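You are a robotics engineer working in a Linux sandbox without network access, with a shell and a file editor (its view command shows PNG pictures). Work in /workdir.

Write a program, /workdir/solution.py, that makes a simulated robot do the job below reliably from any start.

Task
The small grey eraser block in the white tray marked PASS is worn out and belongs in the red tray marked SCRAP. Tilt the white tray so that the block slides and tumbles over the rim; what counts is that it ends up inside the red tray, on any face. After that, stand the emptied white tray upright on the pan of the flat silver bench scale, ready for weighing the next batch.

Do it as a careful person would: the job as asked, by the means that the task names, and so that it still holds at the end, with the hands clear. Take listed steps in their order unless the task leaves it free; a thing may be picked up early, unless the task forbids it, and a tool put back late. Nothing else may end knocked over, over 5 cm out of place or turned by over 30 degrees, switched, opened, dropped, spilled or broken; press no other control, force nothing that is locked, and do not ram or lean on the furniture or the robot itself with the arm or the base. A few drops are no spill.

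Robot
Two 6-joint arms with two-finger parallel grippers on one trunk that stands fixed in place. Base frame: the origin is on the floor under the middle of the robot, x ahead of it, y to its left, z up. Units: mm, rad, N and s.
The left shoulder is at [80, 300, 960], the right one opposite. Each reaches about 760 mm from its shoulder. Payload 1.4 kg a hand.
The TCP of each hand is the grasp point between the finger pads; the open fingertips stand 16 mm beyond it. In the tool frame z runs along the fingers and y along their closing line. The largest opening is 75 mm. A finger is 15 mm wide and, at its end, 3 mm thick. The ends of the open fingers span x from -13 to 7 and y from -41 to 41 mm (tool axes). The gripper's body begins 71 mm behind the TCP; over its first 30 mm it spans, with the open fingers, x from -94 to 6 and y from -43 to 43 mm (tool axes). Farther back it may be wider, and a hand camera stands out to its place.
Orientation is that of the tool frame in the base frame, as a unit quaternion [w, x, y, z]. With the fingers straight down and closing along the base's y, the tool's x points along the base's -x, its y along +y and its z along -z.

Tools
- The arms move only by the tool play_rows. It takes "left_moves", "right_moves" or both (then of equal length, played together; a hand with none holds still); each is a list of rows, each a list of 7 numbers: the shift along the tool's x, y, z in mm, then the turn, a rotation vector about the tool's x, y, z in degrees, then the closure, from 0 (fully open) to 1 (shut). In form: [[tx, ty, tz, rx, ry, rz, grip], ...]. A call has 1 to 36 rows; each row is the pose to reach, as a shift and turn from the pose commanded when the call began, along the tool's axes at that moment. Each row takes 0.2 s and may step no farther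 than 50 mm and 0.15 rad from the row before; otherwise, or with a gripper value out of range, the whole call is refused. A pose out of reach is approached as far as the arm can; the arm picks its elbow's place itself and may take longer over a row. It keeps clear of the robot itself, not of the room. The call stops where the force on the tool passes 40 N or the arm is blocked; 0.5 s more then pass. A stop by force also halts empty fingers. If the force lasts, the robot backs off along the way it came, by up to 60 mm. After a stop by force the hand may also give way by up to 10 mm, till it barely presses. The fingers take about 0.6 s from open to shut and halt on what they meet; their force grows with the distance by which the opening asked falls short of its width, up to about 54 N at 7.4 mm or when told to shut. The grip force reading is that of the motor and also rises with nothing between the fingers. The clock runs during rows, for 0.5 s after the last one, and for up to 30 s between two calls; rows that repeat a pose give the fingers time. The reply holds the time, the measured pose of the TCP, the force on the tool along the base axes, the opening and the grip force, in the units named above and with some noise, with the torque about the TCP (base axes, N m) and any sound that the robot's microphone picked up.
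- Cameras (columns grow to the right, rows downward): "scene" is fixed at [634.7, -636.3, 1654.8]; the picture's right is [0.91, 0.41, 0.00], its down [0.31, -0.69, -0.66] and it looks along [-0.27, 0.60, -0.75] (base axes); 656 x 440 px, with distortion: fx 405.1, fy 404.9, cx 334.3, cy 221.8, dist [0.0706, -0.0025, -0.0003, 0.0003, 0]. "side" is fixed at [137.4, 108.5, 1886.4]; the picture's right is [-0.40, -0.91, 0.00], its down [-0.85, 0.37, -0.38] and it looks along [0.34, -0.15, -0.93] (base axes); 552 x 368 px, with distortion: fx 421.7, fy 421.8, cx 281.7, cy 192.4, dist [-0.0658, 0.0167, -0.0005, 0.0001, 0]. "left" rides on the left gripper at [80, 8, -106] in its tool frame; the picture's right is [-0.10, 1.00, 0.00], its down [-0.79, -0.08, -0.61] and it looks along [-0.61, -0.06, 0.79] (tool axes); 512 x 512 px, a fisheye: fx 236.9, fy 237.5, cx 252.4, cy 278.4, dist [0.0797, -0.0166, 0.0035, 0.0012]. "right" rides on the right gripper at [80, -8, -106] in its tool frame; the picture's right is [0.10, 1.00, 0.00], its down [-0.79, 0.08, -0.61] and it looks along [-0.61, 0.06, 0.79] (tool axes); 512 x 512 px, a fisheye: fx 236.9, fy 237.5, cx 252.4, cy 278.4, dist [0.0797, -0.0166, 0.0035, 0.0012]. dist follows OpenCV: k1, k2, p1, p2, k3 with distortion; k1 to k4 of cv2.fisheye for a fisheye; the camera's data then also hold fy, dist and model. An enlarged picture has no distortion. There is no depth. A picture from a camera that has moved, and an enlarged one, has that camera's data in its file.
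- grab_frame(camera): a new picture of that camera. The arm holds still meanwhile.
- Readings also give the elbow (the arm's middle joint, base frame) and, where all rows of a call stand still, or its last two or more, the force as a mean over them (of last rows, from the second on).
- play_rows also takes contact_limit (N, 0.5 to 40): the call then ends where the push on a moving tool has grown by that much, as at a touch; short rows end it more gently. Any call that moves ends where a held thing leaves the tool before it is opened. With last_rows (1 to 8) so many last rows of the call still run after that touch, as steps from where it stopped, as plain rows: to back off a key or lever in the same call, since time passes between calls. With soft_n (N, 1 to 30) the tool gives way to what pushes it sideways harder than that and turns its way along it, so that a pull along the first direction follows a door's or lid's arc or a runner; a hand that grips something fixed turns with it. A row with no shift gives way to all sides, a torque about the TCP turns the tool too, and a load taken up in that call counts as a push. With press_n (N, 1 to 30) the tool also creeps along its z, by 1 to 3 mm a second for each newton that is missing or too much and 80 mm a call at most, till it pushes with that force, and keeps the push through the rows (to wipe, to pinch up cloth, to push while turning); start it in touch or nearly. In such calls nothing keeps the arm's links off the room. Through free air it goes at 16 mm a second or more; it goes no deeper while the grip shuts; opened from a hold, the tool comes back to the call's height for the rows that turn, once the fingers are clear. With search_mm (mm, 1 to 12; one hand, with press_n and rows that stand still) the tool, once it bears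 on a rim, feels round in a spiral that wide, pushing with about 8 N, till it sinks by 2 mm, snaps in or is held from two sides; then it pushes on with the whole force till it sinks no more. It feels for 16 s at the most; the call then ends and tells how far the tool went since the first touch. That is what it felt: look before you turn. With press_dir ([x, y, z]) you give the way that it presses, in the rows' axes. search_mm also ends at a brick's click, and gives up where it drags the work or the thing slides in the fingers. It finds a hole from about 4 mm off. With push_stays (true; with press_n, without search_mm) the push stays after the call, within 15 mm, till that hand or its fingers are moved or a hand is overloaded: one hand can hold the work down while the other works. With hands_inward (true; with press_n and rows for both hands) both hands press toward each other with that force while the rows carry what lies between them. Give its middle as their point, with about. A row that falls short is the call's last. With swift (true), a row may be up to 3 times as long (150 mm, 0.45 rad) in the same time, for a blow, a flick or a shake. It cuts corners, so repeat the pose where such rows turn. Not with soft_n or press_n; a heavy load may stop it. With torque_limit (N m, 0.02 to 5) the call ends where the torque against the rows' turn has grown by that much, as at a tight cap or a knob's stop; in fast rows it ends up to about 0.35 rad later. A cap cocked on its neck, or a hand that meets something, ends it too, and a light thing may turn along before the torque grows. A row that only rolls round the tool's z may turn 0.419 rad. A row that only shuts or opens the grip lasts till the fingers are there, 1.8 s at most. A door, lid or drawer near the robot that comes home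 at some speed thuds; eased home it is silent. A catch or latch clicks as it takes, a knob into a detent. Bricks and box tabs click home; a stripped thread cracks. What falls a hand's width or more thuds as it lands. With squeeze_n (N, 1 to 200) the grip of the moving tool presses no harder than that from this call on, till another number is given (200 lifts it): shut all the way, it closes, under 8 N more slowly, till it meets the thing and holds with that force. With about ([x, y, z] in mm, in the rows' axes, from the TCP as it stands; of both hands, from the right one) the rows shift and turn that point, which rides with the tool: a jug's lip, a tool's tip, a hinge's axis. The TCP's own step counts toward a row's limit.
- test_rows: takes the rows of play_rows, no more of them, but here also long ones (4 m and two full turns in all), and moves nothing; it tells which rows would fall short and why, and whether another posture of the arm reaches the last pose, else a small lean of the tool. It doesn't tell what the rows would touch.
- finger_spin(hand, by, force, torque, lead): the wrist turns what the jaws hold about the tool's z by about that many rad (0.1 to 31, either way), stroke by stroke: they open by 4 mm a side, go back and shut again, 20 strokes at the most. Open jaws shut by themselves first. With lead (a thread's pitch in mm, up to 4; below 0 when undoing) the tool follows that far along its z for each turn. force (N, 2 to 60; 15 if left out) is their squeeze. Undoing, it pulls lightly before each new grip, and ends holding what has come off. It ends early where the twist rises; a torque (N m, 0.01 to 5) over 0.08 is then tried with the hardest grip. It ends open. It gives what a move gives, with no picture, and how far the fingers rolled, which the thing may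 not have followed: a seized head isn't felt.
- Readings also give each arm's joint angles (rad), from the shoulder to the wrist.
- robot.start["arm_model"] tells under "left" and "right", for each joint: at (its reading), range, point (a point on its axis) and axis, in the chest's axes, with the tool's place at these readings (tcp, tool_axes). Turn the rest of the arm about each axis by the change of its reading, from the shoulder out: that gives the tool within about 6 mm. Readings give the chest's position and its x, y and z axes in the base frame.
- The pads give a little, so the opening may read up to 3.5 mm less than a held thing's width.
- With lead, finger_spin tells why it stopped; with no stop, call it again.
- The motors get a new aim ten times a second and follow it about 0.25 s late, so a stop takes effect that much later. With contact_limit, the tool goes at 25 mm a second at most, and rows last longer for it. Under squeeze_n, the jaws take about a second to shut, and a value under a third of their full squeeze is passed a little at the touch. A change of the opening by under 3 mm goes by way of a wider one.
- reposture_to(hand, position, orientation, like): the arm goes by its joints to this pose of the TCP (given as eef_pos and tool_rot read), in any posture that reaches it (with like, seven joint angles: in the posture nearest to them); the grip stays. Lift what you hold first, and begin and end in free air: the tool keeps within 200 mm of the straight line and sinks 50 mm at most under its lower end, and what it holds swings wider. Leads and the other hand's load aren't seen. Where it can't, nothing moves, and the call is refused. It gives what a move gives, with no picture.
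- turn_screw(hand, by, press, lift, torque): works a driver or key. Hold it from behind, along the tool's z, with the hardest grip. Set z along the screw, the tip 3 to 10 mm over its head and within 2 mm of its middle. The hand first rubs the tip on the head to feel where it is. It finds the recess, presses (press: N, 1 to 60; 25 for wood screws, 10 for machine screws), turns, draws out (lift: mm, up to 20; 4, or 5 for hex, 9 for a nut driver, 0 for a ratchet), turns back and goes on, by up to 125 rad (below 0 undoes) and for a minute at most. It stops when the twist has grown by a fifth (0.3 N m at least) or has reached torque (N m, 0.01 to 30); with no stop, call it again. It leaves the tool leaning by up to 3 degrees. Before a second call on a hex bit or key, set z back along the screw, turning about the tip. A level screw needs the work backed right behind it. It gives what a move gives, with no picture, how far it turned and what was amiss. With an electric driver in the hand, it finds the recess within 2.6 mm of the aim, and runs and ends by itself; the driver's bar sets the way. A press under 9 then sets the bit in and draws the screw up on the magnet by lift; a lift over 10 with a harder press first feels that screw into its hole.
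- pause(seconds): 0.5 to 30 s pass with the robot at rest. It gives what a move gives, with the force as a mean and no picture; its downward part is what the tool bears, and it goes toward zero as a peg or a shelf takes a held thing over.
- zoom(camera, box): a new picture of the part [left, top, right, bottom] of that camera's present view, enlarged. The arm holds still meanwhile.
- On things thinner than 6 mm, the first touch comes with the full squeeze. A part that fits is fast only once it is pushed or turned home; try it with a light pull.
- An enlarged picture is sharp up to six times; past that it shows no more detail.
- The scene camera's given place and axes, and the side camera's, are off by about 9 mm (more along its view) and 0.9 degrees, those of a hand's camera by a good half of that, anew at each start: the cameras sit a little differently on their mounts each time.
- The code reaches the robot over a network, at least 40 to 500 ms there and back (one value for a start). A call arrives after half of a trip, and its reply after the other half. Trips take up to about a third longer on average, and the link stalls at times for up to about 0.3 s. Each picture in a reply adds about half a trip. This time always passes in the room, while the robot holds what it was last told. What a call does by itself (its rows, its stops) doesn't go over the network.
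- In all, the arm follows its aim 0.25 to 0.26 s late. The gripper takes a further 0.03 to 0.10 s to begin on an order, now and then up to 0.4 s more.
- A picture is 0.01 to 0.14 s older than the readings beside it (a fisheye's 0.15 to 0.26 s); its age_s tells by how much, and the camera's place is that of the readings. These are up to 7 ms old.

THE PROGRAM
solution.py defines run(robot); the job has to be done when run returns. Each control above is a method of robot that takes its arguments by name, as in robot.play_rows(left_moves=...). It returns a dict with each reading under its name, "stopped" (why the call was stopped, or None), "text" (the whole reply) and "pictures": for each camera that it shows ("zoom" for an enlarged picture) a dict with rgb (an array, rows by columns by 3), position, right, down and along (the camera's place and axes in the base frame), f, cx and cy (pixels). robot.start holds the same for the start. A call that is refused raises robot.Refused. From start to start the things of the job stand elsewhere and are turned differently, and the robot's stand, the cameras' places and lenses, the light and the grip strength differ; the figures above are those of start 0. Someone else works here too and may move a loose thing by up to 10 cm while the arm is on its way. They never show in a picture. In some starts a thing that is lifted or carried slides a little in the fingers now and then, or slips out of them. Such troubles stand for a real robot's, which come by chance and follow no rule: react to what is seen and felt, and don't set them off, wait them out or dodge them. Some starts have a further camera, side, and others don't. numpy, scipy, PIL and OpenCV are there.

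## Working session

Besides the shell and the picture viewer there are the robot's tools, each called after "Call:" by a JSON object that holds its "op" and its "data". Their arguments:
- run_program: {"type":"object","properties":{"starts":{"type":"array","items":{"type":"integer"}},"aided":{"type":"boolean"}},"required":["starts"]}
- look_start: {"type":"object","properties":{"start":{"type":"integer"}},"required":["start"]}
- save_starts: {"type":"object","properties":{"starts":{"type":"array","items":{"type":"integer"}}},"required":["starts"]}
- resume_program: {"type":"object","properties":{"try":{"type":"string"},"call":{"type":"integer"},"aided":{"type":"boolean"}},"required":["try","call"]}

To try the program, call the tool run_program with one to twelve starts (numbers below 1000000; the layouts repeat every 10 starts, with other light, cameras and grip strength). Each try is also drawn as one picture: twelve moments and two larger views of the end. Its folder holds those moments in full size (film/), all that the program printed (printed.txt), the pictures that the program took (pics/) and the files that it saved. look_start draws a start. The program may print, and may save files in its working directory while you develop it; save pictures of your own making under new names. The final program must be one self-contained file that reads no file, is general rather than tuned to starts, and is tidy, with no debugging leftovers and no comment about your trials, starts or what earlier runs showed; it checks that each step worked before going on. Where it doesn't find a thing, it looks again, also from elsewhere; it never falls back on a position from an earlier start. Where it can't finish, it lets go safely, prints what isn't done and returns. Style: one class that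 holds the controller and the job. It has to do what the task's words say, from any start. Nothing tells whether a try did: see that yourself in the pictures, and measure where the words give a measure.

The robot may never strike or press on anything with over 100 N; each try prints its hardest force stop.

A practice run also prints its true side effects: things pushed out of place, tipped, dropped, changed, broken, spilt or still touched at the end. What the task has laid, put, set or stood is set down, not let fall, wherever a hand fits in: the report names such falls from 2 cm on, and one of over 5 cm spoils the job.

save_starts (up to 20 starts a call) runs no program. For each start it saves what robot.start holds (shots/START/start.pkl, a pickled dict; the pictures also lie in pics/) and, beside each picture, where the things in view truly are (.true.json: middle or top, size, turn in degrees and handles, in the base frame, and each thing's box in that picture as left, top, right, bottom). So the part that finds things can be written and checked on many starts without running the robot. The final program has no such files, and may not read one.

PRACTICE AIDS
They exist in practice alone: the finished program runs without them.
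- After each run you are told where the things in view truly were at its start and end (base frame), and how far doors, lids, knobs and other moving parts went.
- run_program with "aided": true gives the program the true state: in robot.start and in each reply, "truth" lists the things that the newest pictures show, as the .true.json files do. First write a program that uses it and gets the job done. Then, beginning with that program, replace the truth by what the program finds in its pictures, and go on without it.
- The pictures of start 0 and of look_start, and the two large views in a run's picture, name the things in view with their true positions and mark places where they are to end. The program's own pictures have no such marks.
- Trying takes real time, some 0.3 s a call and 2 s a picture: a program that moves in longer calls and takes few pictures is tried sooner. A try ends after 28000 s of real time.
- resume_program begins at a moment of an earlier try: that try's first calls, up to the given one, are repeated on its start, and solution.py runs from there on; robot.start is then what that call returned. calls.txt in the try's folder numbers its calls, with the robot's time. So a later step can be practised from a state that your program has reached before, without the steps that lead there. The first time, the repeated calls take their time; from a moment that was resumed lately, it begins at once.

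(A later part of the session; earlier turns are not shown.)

View /tmp/a.png

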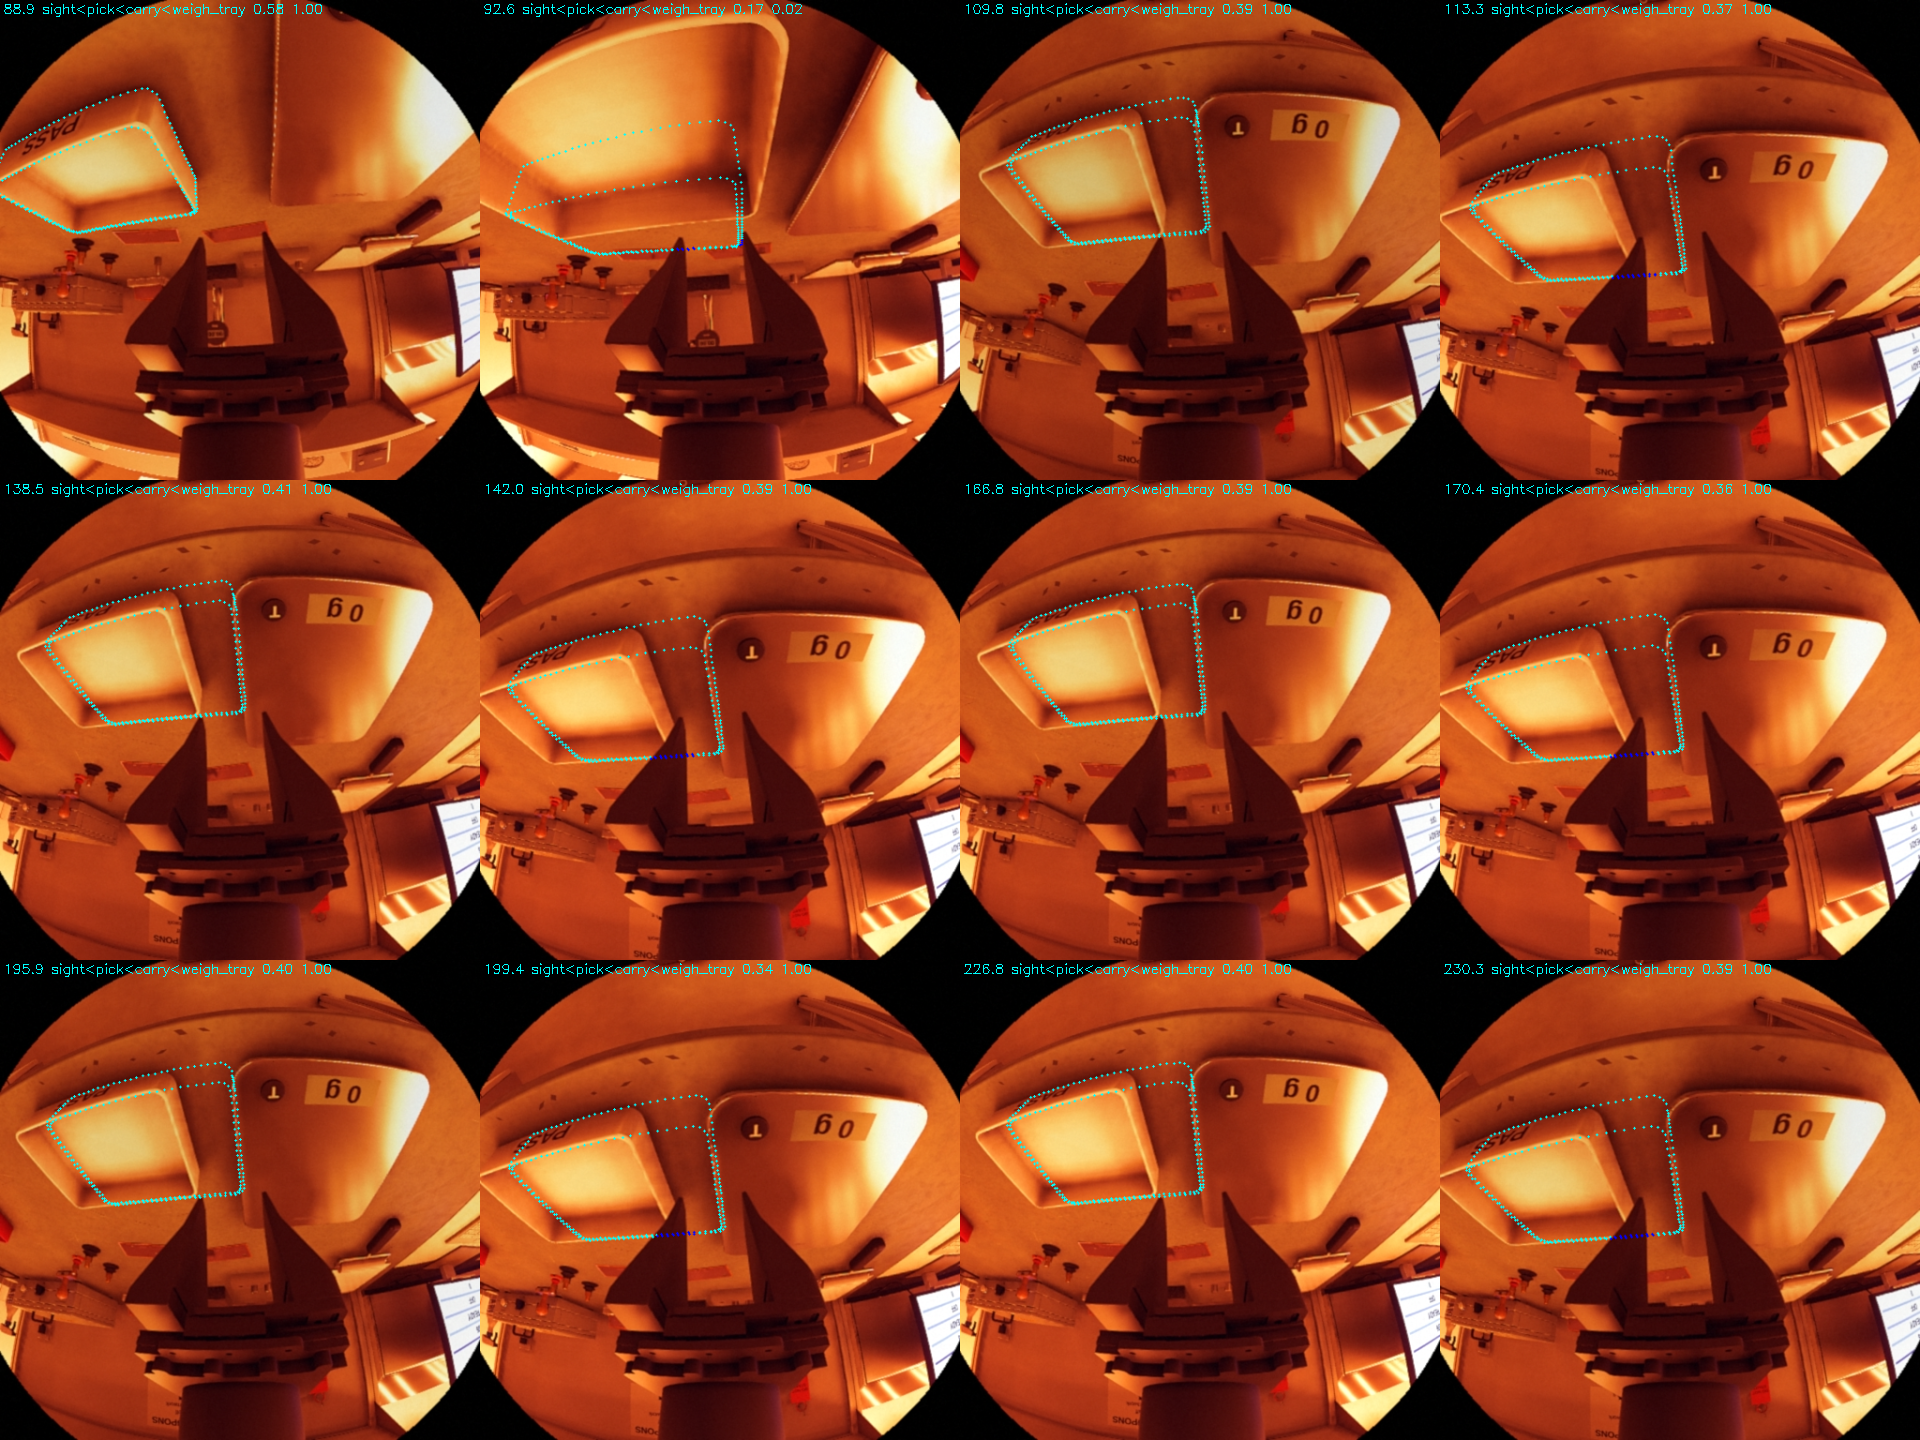

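```bash
cd /workdir && ls && ls dev && cat dev/build.sh && wc -l dev/lib.py dev/plan.py dev/job.py dev/log.py && cat dev/lib.py
```

```text
dev
pics
runs
shots
solution.py
start0
all.py
base.py
build.sh
clean.py
ctl2.py
ctl3.py
det.py
job.py
kin.py
lib.py
log.py
mont.py
pics.py
plan.py
plan1.py
sum.py
view.py
vis.py
#!/bin/bash
cd /workdir; cat dev/lib.py dev/plan.py dev/job.py > dev/clean.py
if [ "$1" = final ]; then cp dev/clean.py solution.py; else cat dev/clean.py dev/log.py > solution.py; fi
python3 -c "import ast;ast.parse(open('solution.py').read())"; wc -l solution.py
  420 dev/lib.py
   67 dev/plan.py
  362 dev/job.py
   46 dev/log.py
  895 total
"""Tip the eraser block from the white tray into the red one, then stand the white tray on the scale.

Poses are 4x4 matrices in the base frame, lengths are in mm and angles in degrees.
A thing's frame lies in the middle of its underside, with x along its length.
"""
from itertools import product
from types import SimpleNamespace

import cv2
import numpy as np
from numpy.linalg import inv, norm
from scipy.ndimage import maximum_filter1d
from scipy.optimize import least_squares
from scipy.spatial.transform import Rotation

BENCH = 900.0
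UP = np.array([0.0, 0.0, 1.0])

# Rounded boxes. `channel` is the picture channel that shows the outline best, `darker` the weight
# of edges at which the thing is darker than its background.
WHITE = SimpleNamespace(name='white tray', half=(75.0, 57.5), height=35.0, corner=11.0, wall=3.0,
                        taper=2.0, channel='light', darker=0.3)
RED = SimpleNamespace(name='red tray', half=(75.0, 57.5), height=35.0, corner=11.0, wall=0.0,
                      taper=2.0, channel='red', darker=0.0)
SCALE = SimpleNamespace(name='scale', half=(110.0, 85.0), height=18.0, corner=20.0, wall=0.0,
                        taper=4.0, channel='light', darker=1.0)
TARE_BUTTON = np.array([-86.0, -55.0, 19.0])
PAN_MIDDLE = (18.0, 0.0, 18.0)
TRAY_CORNERS = np.array(list(product((-75, 75), (-57.5, 57.5), (0, 35))))

ROW_TIME = 0.2
AJAR, SHUT = 0.5, 1.0
LOOK_HEIGHT, CARRY_HEIGHT = 70.0, 50.0
CLEAR_HEIGHT = BENCH + 90.0
# Postures of the left arm, mirrored for the right: out of the cameras' way, and for looking around.
PARKED = (15, -132, 102, 70, 0, 0)
LOOKOUTS = ((-12, -110, 80, 75, 0, 0), (50, -125, 95, 75, -40, 0))


# ---------------------------------------------------------------- poses

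def turn(axis, angle):
    i, j = {'x': (1, 2), 'y': (2, 0), 'z': (0, 1)}[axis]
    pose = np.zeros(np.shape(angle) + (4, 4)) + np.eye(4)
    pose[..., i, i] = pose[..., j, j] = np.cos(np.radians(angle))
    pose[..., j, i] = np.sin(np.radians(angle))
    pose[..., i, j] = -pose[..., j, i]
    return pose


def shift(x, y, z):
    pose = np.zeros(np.broadcast(x, y, z).shape + (4, 4)) + np.eye(4)
    pose[..., 0, 3], pose[..., 1, 3], pose[..., 2, 3] = x, y, z
    return pose


def raised(pose, height):
    return shift(0, 0, height) @ pose


def to_vector(pose):
    """Shift and rotation vector of a pose."""
    spin = Rotation.from_matrix(pose[..., :3, :3]).as_rotvec()
    return np.concatenate([pose[..., :3, 3], np.degrees(spin)], -1)


def from_vector(vector):
    pose = shift(*vector[:3])
    pose[:3, :3] = Rotation.from_rotvec(np.radians(vector[3:])).as_matrix()
    return pose


def yaw_of(pose):
    return np.degrees(np.arctan2(pose[1, 0], pose[0, 0]))


def upright(pose, level):
    return shift(pose[0, 3], pose[1, 3], level) @ turn('z', yaw_of(pose))


def apply(pose, points):
    return np.asarray(points) @ pose[:3, :3].T + pose[:3, 3]


def unit(vectors):
    return vectors / (norm(vectors, axis=-1, keepdims=True) + 1e-9)


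def grid(xs, ys, z):
    return np.stack(np.broadcast_arrays(xs[:, None], ys[None], z), -1)


# ---------------------------------------------------------------- kinematics
# Joints: azimuth, shoulder, elbow, wrist pitch, wrist swing, roll. `arm.offset` is what the
# true angles differ by from those that the motors report.

def arm_geometry(model, chest):
    used = [i for i, axis in enumerate(model['axis']) if np.any(axis)]
    points, axes = np.array(model['point'])[used] + chest, np.array(model['axis'])[used]
    tool = shift(*(np.array(model['tcp']) + chest))
    tool[:3, :3] = Rotation.from_matrix(np.array(model['tool_axes']).T).as_matrix()
    wrist = points[5] + axes[5] * ((points[4] - points[5]) @ axes[5])
    links = [norm(points[1, :2] - points[0, :2]), norm(points[2] - points[1]),
             norm(points[3] - points[2]), norm(wrist - points[3])]
    arm = SimpleNamespace(base=np.array([*points[0, :2], points[1, 2]]), links=links,
                          hand=-apply(inv(tool), wrist), offset=np.zeros(6))
    joints = joints_for(arm, tool)
    frame = turn('z', joints[0]) @ turn('y', joints[1:4].sum())
    sense = np.sign(np.sum(axes * [UP, *[frame[:3, 1]] * 3, frame[:3, 2], tool[:3, 2]], 1))
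    travel = np.degrees(np.array(model['range']) - np.array(model['at'])[:, None])[used]
    arm.low, arm.high = np.sort(joints[:, None] + sense[:, None] * travel).T + [[1.0], [-1.0]]
    arm.low[2] = 12.0
    return arm


def joints_for(arm, pose):
    """Joint angles for tool poses; NaN where the arm is too short."""
    neck, upper, fore, link = arm.links
    axes = pose[..., :3, :3]
    wrist = pose[..., :3, 3] - axes @ arm.hand - arm.base
    azimuth = np.arctan2(wrist[..., 1], wrist[..., 0])
    axes = turn('z', -np.degrees(azimuth))[..., :3, :3] @ axes
    pitch = np.arctan2(-axes[..., 2, 2], axes[..., 0, 2])
    swing = np.arcsin(np.clip(axes[..., 1, 2], -1, 1))
    roll = np.arctan2(axes[..., 1, 0], axes[..., 1, 1])
    out = np.hypot(wrist[..., 0], wrist[..., 1]) - neck - link * np.cos(pitch)
    rise = wrist[..., 2] + link * np.sin(pitch)
    with np.errstate(invalid='ignore'):
        elbow = np.arccos((out ** 2 + rise ** 2 - upper ** 2 - fore ** 2) / (2 * upper * fore))
    shoulder = -np.arctan2(rise, out) - np.arctan2(fore * np.sin(elbow), upper + fore * np.cos(elbow))
    angles = np.stack([azimuth, shoulder, elbow, pitch - shoulder - elbow, swing, roll], -1)
    return np.degrees(angles) - arm.offset


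def chain(arm, joints):
    """Frames at the shoulder, the elbow, the two wrist joints and the tool."""
    angles = np.moveaxis(joints + arm.offset, -1, 0)
    frames = [shift(*arm.base)]
    for axis, angle, length in zip('zyyy', angles, arm.links):
        frames.append(frames[-1] @ turn(axis, angle) @ shift(length, 0, 0))
    hand = turn('z', angles[4]) @ turn('x', angles[5]) @ turn('y', 90) @ shift(*arm.hand)
    return frames[1:] + [frames[-1] @ hand]


def tool_pose(arm, joints):
    return chain(arm, joints)[-1]


def with_offset(arm, offset):
    return SimpleNamespace(**{**vars(arm), 'offset': offset})


def margin(arm, joints):
    """Degrees left to the nearest joint limit; a nearly straight elbow counts as one."""
    room = np.minimum(joints - arm.low - [0, 0, 10, 0, 0, 0], arm.high - joints).min(-1)
    return np.nan_to_num(room, nan=-40.0)


def nearest_joints(arm, pose, near):
    """Joint angles within the limits, giving up some orientation if need be."""
    joints = joints_for(arm, pose)
    if np.all((joints > arm.low) & (joints < arm.high)):
        return joints
    miss = least_squares(lambda q: to_vector(inv(pose) @ tool_pose(arm, q)),
                         np.clip(near, arm.low + 0.1, arm.high - 0.1), bounds=(arm.low, arm.high))
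    if norm(miss.fun[:3]) > 8 or norm(miss.fun[3:]) > 12:
        raise RuntimeError('a pose is out of reach')
    return miss.x


def joint_offsets(arm, sightings):
    """Offsets with which the things that the hand has seen stand upright at their known levels."""
    joints, in_tool, levels = map(np.array, zip(*sightings))

    def misfit(offset):
        things = tool_pose(with_offset(arm, offset), joints) @ in_tool
        return np.r_[(things[:, 2, 3] - levels) / 3, things[:, :2, 2].ravel() / 0.02,
                     offset / [1.0, 1.5, 1.5, 3.0, 3.0, 3.0]]
    return least_squares(misfit, arm.offset, loss='soft_l1').x


def arm_spheres(arm, joints, gap):
    """Spheres (x, y, z, radius) that cover an arm with its gripper."""
    *frames, tool = chain(arm, joints)
    knots = [frame[:3, 3] for frame in frames]
    links = np.vstack([np.linspace([*a, 48], [*b, 48], 6) for a, b in zip(knots, knots[1:])])
    parts = [(-44, 0, -122, 36)]
    for side in (-1, 1):
        finger = ((-1, 2, 10, 7), (-6, 5, -4, 11), (-12, 9, -22, 17), (-14, 12, -46, 22),
                  (-35, 6, -28, 18), (-50, 8, -46, 24), (-80, 8, -54, 14))
        parts += [(x, side * (gap / 2 + y), z, radius) for x, y, z, radius in finger]
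        parts += [(x, side * y, -72, 22) for x in (-14, -44, -74) for y in (12, 36)]
    parts = np.array(parts, float)
    return np.vstack([links, np.c_[apply(tool, parts[:, :3]), parts[:, 3]]])


def tray_spheres(pose):
    centres = apply(pose, grid(np.linspace(-58, 58, 6), np.linspace(-41, 41, 5), 17.5).reshape(-1, 3))
    return np.c_[centres, np.full(len(centres), 25.0)]


# ---------------------------------------------------------------- pictures

def make_view(picture, correction, blockers):
    """A picture with its corrected camera pose, its channels and the spheres that may hide things."""
    camera = shift(*picture['position'])
    camera[:3, :3] = np.transpose([picture[axis] for axis in ('right', 'down', 'along')])
    camera = correction @ camera
    r, g, b = cv2.split(cv2.GaussianBlur(picture['rgb'].astype(np.float32), (0, 0), 0.7))
    return dict(picture, camera=camera, eye=camera[:3, 3], blockers=blockers,
                light=np.log(g + 0.25 * r + 0.5 * b + 15), red=(r - 2 * g + b) / 200)


def project(view, points):
    """Pixel columns and rows; far outside the picture for points beyond the lens's field."""
    x, y, z = np.moveaxis(apply(inv(view['camera']), points), -1, 0)
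    across = np.hypot(x, y) + 1e-9
    angle = np.arctan2(across, z)
    dist = view.get('dist')
    if view.get('model') == 'fisheye':
        gain = angle * np.polyval([*dist[::-1], 1], angle ** 2) / across
    else:
        gain = 1 / np.maximum(z, 1)
        if dist is not None:
            gain = gain * np.polyval([dist[4], dist[1], dist[0], 1], (across * gain) ** 2)
    pixels = np.stack([view['f'] * x * gain + view['cx'], view.get('fy', view['f']) * y * gain + view['cy']], -1)
    return np.where(angle[..., None] < 1.1, pixels, -1e4).astype(np.float32)


def sample(view, channel, points):
    """A channel's values at points in the room; NaN outside the picture."""
    pixels = project(view, points).reshape(-1, points.shape[-2], 2)
    values = cv2.remap(view[channel], pixels, None, cv2.INTER_LINEAR, borderValue=np.nan)
    return values.reshape(points.shape[:-1])


def hidden(view, points):
    rays = points - view['eye']
    centres, radii = view['blockers'][:, :3] - view['eye'], view['blockers'][:, 3]
    along = unit(rays) @ centres.T
    struck = np.sum(centres ** 2, 1) - along ** 2 < radii ** 2
    return np.any(struck & (along > 0) & (along < norm(rays, axis=-1)[..., None] + 0.3 * radii), -1)


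def seen(view, channel, points):
    """Like sample, and NaN too where the robot or its load is in the way."""
    return np.where(hidden(view, points), np.nan, sample(view, channel, points))


def typical(values):
    values = values[np.isfinite(values)]
    return np.median(values) if len(values) > 3 else np.nan


def circle():
    angles = np.linspace(0, 2 * np.pi, 16, endpoint=False)
    return np.stack([np.cos(angles), np.sin(angles), 0 * angles], 1)


def perimeter(shape, step=5.0):
    """Points round a shape's footprint, with their outward normals."""
    points, normals = [], []
    for side in range(4):
        a, b = np.roll(shape.half, side) - shape.corner
        count, bends = int(2 * b / step), max(4, int(1.6 * shape.corner / step))
        along = np.r_[(np.arange(count) + 0.5) / count * 2 * b - b, [b] * bends]
        bend = np.r_[[0.0] * count, (np.arange(bends) + 0.5) / bends * 90]
        frames = turn('z', 90 * side) @ shift(a, along, 0) @ turn('z', bend) @ shift(shape.corner, 0, 0)
        points.append(frames[:, :3, 3])
        normals.append(frames[:, :3, 0])
    return np.vstack(points), np.vstack(normals)


def ring(shape, pose, outset):
    """Points at the height of a shape's top, that far outside its edge."""
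    points, normals = perimeter(shape)
    return apply(pose, points + outset * normals + shape.height * UP)


def outline(shape, pose, eye):
    """The edges that show from the eye: points, tangents, and directions across them into the thing."""
    points, out = perimeter(shape)
    eye = apply(inv(pose), eye)
    tangents, ups = np.cross(UP, out), np.tile(UP, (len(points), 1))
    top, foot = points + shape.height * UP, points - shape.taper * out + UP
    rise = unit(top - foot)
    facing = np.sum(np.cross(tangents, rise) * (eye - top), 1) > 0
    above, below = eye[2] > shape.height, eye[2] < 0
    edges = [(top, tangents, -out if above else -ups, facing != above),
             (foot, tangents, -out if below else ups, facing != below)]
    everywhere = np.ones(len(points), bool)
    if above and shape is WHITE:
        edges.append((top - shape.wall * out, tangents, out, everywhere))
    if above and shape is SCALE:
        edges.append((top, tangents, -out, facing))
    for height in np.arange(4, shape.height - 2, 4):
        wall = foot + height * rise
        edges.append(((wall + np.roll(wall, 1, 0)) / 2, rise, -out, facing != np.roll(facing, 1)))
    points, tangents, inward = (np.vstack([edge[i][edge[3]] for edge in edges]) for i in range(3))
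    across = unit(np.cross(points - eye, tangents))
    across *= np.where(np.sum(across * inward, 1) < 0, -1, 1)[:, None]
    return apply(pose, points), tangents @ pose[:3, :3].T, across @ pose[:3, :3].T


def edge_profiles(view, shape, pose, offsets):
    """For each visible outline point, how strong an edge the picture has at each offset across it."""
    points, tangents, across = outline(shape, pose, view['eye'])
    visible = np.isfinite(seen(view, shape.channel, points))
    points, tangents, across = points[visible], tangents[visible], across[visible]
    if len(points) < 12:
        return points, across, None
    step = offsets[1] - offsets[0]
    pixel = np.median(norm(points - view['eye'], axis=1)) / view['f']
    span = max(1, round(max(0.6, pixel) / step))
    offsets = offsets[0] + np.arange(-span, len(offsets) + span) * step
    lines = points[:, None] + offsets[:, None] * across[:, None]
    values = np.mean([sample(view, shape.channel, lines + t * tangents[:, None]) for t in (-1.7, 0, 1.7)], 0)
    slope = np.nan_to_num(values[:, 2 * span:] - values[:, :-2 * span])
    strength = 0
    for sign, weight in ((1, 1.0), (-1, shape.darker)):
        rise = np.maximum(sign * slope, 0)
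        peak = rise >= maximum_filter1d(rise, 2 * span + 1, axis=1)
        strength = strength + weight * peak * rise ** 2 / (rise ** 2 + 0.01)
    return points, across, strength


def fit(view, shape, guess, pivot, doubt, reach):
    """Fit a shape's outline to a picture; return the pose and the share of the outline borne out.

    `doubt` is the expected error of the guess along and about the axes of `pivot`,
    `reach` the greatest distance at which edges are looked for.
    """
    scales = np.r_[doubt[:3], np.radians(doubt[3:])]
    random = np.random.default_rng(0)
    state, pose = np.zeros(6), guess
    for reach, blurs, starts in ((reach, (0.16 * reach, 0.09 * reach, 0.05 * reach, 1.0), 200),
                                 (9.0, (2.0, 1.3, 0.8), 20), (5.0, (0.8, 0.6), 1)):
        offsets = np.linspace(-reach, reach, 97)
        points, across, strength = edge_profiles(view, shape, pose, offsets)
        if strength is None:
            return guess, 0.0
        levers = np.cross(points - apply(pivot, state[:3] * doubt[:3]), across)
        slopes = np.hstack([across @ pivot[:3, :3], levers @ pivot[:3, :3]]) * scales
        steps = random.standard_normal((starts, 6)) * (np.arange(starts) > 0)[:, None]
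        steps /= np.maximum(1, np.sqrt(np.mean((steps @ slopes.T) ** 2, 1)) / (0.45 * reach))[:, None]

        def look_up(table):
            columns = np.rint((steps @ slopes.T / reach + 1) * 48).astype(int)
            return table[np.arange(len(table)), np.clip(columns, 0, 96)] * (np.abs(columns - 48) <= 48)

        for blur in blurs:
            kernel = np.exp(-0.5 * ((offsets[:, None] - offsets) / blur) ** 2)
            mass = strength @ kernel
            pull = (strength * offsets) @ kernel / (mass + 1e-9)
            trust = mass / (mass + 0.3) / (6 * blur ** 2)
            for _ in range(4):
                weights = look_up(trust)
                normal = (slopes.T * weights[:, None]) @ slopes + np.eye(6)
                steps = np.linalg.solve(normal, ((weights * look_up(pull)) @ slopes - state)[..., None])[..., 0]
        support = look_up(np.minimum(mass, 1))
        best = np.argmax(support.sum(1) - 0.75 * np.sum((state + steps) ** 2, 1))
        state = state + steps[best]
        pose = pivot @ from_vector(state * doubt) @ inv(pivot) @ guess
    return pose, support[best].mean()


def candidates(view, shape, count=6, cell=3.0):
    """Upright poses on the bench at which the picture's edges best match the shape's top."""
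    xs, ys = np.arange(150, 950, cell), np.arange(-750, 750, cell)
    down, right = np.gradient(sample(view, shape.channel, grid(xs, ys, BENCH + shape.height)))
    edges = np.nan_to_num(down + 1j * right)
    edges = edges ** 2 / (np.abs(edges) ** 2 + 0.03 ** 2)
    edges = [cv2.GaussianBlur(part.astype(np.float32), (0, 0), 0.8) for part in (edges.real, edges.imag)]
    points, normals = (part @ [1, 1j, 0] for part in perimeter(shape, cell))
    radius = int(np.abs(points).max() / cell) + 2
    yaws, scores = np.arange(0, 180, 3), []
    for spin in np.exp(1j * np.radians(yaws)):
        cells = np.round(points * spin / cell) + radius * (1 + 1j)
        kernel = np.zeros((2 * radius + 1,) * 2, np.complex64)
        np.add.at(kernel, (cells.real.astype(int), cells.imag.astype(int)), (normals * spin) ** 2)
        scores.append(sum(cv2.filter2D(part, -1, weights.copy(), borderType=cv2.BORDER_CONSTANT)
                          for part, weights in zip(edges, (kernel.real, kernel.imag))))
    best, best_yaw = np.max(scores, 0), yaws[np.argmax(scores, 0)]
    for _ in range(count):
        i, j = np.unravel_index(best.argmax(), best.shape)
        yield shift(xs[i], ys[j], BENCH) @ turn('z', best_yaw[i, j])
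        best[max(0, i - 16):i + 17, max(0, j - 16):j + 17] = -np.inf


def likeness(view, shape, pose):
    """How much a fitted pose looks like the thing in colour and marks, from 0 to 1."""
    redness = typical(seen(view, 'red', ring(shape, pose, -8)))
    if shape is RED:
        score = (redness - 0.5) / 0.25
    elif shape is WHITE:
        rim = seen(view, 'light', ring(shape, pose, -1.5)) - sample(view, 'light', ring(shape, pose, 7))
        score = min(typical(rim) / 0.3, (0.7 - redness) / 0.15)
    else:
        face, button = (seen(view, 'light', apply(pose, TARE_BUTTON + r * circle())) for r in (14, 6.5))
        score = np.percentile(face - button, 25) / 0.25
    return float(np.clip(np.nan_to_num(score, nan=0.45), 0, 1))


def recognise(view, shape, guess, pivot, doubt, reach):
    """Fit a thing, either end first; return its pose and how sure the find is."""
    pose, support = fit(view, shape, guess, pivot, doubt, reach)
    pose = max(pose, pose @ turn('z', 180), key=lambda end: likeness(view, shape, end)) if shape is SCALE else pose
    return pose, support * likeness(view, shape, pose)


def block_in(view, shape, pose):
    """Where in a tray the block lies, in the tray's frame, or None."""
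    points = grid(np.arange(-66, 67, 2.0), np.arange(-48, 49, 2.0), 35.0)
    values = seen(view, shape.channel, apply(pose, points))
    if np.isfinite(values).mean() < 0.3:
        return None
    with np.errstate(invalid='ignore'):
        odd = values < np.nanpercentile(values, 70) - (0.35 if shape is RED else 0.5)
    odd = cv2.morphologyEx(odd.astype(np.uint8), cv2.MORPH_OPEN, np.ones((9, 9))) > 0
    return points[odd].mean(0)[:2] if odd.sum() * 4 > 800 else None
```

```bash
cd /workdir && cat dev/plan.py dev/log.py
```

```text
# ---------------------------------------------------------------- planning

# Stages of the pour: tilt, how far the low rim lies ahead of the place's middle, and the height of
# the tray's lowest corner. The wrist can't lift a level tray high, so it is first tilted over its
# own place; the block stays behind the rim up to a tilt of about 113 degrees.
TILT_OVER_PLACE = ((0, 75, 30), (10, 57, 30), (20, 38, 30), (30, 20, 30), (40, 20, 32), (55, 20, 50), (70, 20, 72))
TILT_OVER_RED = ((80, 60, 78), (92, -45, 76), (104, -45, 68), (112, -45, 62), (120, -45, 60))


def grasp_pose(quarter, side, along, lean):
    """The tool's pose in the tray's frame when it pinches a wall, with the camera trailing low."""
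    across = side * (WHITE.half[1 - quarter % 2] - 1.5)
    return turn('z', 90 * quarter) @ shift(along, across, 26) @ turn('y', 180 - lean)


def tilt_path(arm, start, grasp, legs, block_y=0.0):
    """Best joint angles for the stages of the legs, given as (place, stages), and their cost.

    The tray may yaw and roll to keep the wrist off its limits; dynamic programming picks how.
    """
    tray = tool_pose(arm, start) @ inv(grasp)
    heading = yaw_of(tray @ turn('z', 90)) - 90
    yaws, rolls = (a.ravel() for a in np.meshgrid(heading + np.arange(-72, 73, 4), np.arange(-28, 29, 4)))
    forward = turn('z', yaws)[:, :2, 0]
    layers, links, cost = [start[None]], [], np.zeros(1)
    for place, stages in legs:
        for tilt, ahead, height in stages:
            poses = turn('z', yaws) @ turn('x', rolls) @ turn('y', tilt)
            poses[:, :2, 3] = place[:2, 3] + ahead * forward - (poses[:, :3, :3] @ [75, block_y, 35])[:, :2]
            poses[:, 2, 3] = BENCH + height - (poses[:, 2, :3] @ TRAY_CORNERS.T).min(1)
            joints = joints_for(arm, poses @ grasp)
            room = margin(arm, joints)
            own = np.maximum(8 - room, 0) ** 2 + 20 * np.minimum(room, 0) ** 2
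            own += rolls ** 2 * (0.1 if 40 < tilt < 100 else 0.3)
            joints = np.nan_to_num(joints)
            totals = cost + 0.03 * np.sum((joints[:, None] - layers[-1]) ** 2, -1)
            layers.append(joints)
            links.append(totals.argmin(1))
            cost = totals.min(1) + own
    path, index = [], cost.argmin()
    for joints, link in zip(layers[:0:-1], links[::-1]):
        path.insert(0, joints[index])
        index = link[index]
    return np.array(path), cost.min()


def carry_poses(start, goal):
    """Tray poses from above the start to above the goal."""
    way = np.linspace(0, 1, 5)
    spin = (yaw_of(goal) - yaw_of(start) + 180) % 360 - 180
    x, y = np.linspace(start[:2, 3], goal[:2, 3], len(way)).T
    return shift(x, y, BENCH + CARRY_HEIGHT) @ turn('z', yaw_of(start) + way * spin)


def pan_pose(scale):
    """Where the tray is to stand: in the middle of the pan, lengthwise across the scale."""
    return scale @ shift(*PAN_MIDDLE) @ turn('z', 90)


def covers(shape, pose, points, outset=0.0):
    return np.all(np.abs(apply(inv(pose), points)[..., :2]) < np.add(shape.half, outset), -1)


def holds_wall(gap):
    return 0.7 < gap < 7.0


# ---- DEV LOGGING
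import pickle, time as _time, traceback, inspect
np.set_printoptions(precision=1, suppress=True, linewidth=170)
LOG = []; STATE = {}
_fit, _run = fit, run
def _slim(view):
    return {k: v for k, v in view.items() if k not in ('light', 'red')}
def _where():
    return '<'.join(f.function for f in inspect.stack()[2:7] if f.function not in ('run', 'recognise', '<genexpr>', '<listcomp>', '_job'))
def fit(view, shape, guess, pivot, doubt, reach):
    pose, support = _fit(view, shape, guess, pivot, doubt, reach)
    w = _where()
    if view['rgb'].shape[0] not in (440, 368) or 'dist' not in view or view.get('dist') is None:
        lk = max(likeness(view, shape, pose), likeness(view, shape, pose @ turn('z', 180)))
        LOG.append(dict(kind='fit', where=w, view=_slim(view), shape=shape.name, guess=guess, pivot=pivot, doubt=doubt, reach=reach, pose=pose, support=support, like=lk, truth=STATE.get('truth'), t=STATE.get('t')))
        d = to_vector(pose @ inv(guess))[3:]
        LOG.append(dict(kind='text', text=f"{STATE.get('t')} fit {shape.name} {w} sup {support:.2f} like {lk:.2f} at {pose[:3,3]} moved {pose[:3,3]-guess[:3,3]} {d}"))
    return pose, support
class Proxy:
    def __init__(s, robot): s._r = robot; s.start = robot.start; s.Refused = robot.Refused
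    def __getattr__(s, name):
        def call(**kw):
            rep = getattr(s._r, name)(**kw); w = _where()
            if 'truth' in rep and rep['pictures']: STATE['truth'] = rep['truth']
            if 'time' in rep:
                STATE['t'] = rep['time']; h = kw.get('hand') or ('left' if 'left_moves' in kw else 'right')
                extra = [l for l in rep['text'].split('\n') if not l.startswith(('time', 'left_', 'right_', 'chest', 'left joints allow', 'right joints allow', 'truth'))]
                LOG.append(dict(kind='text', text=f"{rep['time']} {name} {w} {h} n={len(kw.get(h + '_moves', []))} at {rep[h + '_eef_pos']} F {rep[h + '_wrist_force']} gap {rep[h + '_finger_gap']} {rep[h + '_finger_force']} {extra or ''}"))
            for k, p in rep['pictures'].items():
                LOG.append(dict(kind='pic', where=w, cam=kw.get('camera'), zoom=k == 'zoom', pic=p, truth=rep.get('truth'), t=STATE.get('t')))
                tr = [(t['name'][:5], t['centre'], t['yaw'], t['tilt']) for t in rep.get('truth', []) if t['name'] in ('deck eraser block', 'parts tray', 'bench scale')]
                LOG.append(dict(kind='text', text=f"   pic {kw.get('camera')} {k} {w} {tr or ''}"))
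            return rep
        return call
def run(robot):
    job = TrayJob(Proxy(robot)); t0 = _time.process_time()
    import builtins
    def _print(*a): builtins.print(STATE.get('t'), *a); LOG.append(dict(kind='text', text='PRINT ' + ' '.join(map(str, a))))
    globals()['print'] = _print
    try: job.run()
    finally:
        builtins.print('offsets', [a.offset for a in job.arms.values()], 'cpu', round(_time.process_time() - t0))
        pickle.dump(dict(start=robot.start, log=LOG, sightings=job.sightings), open('log.pkl', 'wb'))
        open('trace.txt', 'w').write('\n'.join(e['text'] for e in LOG if e['kind'] == 'text') + '\n')
```

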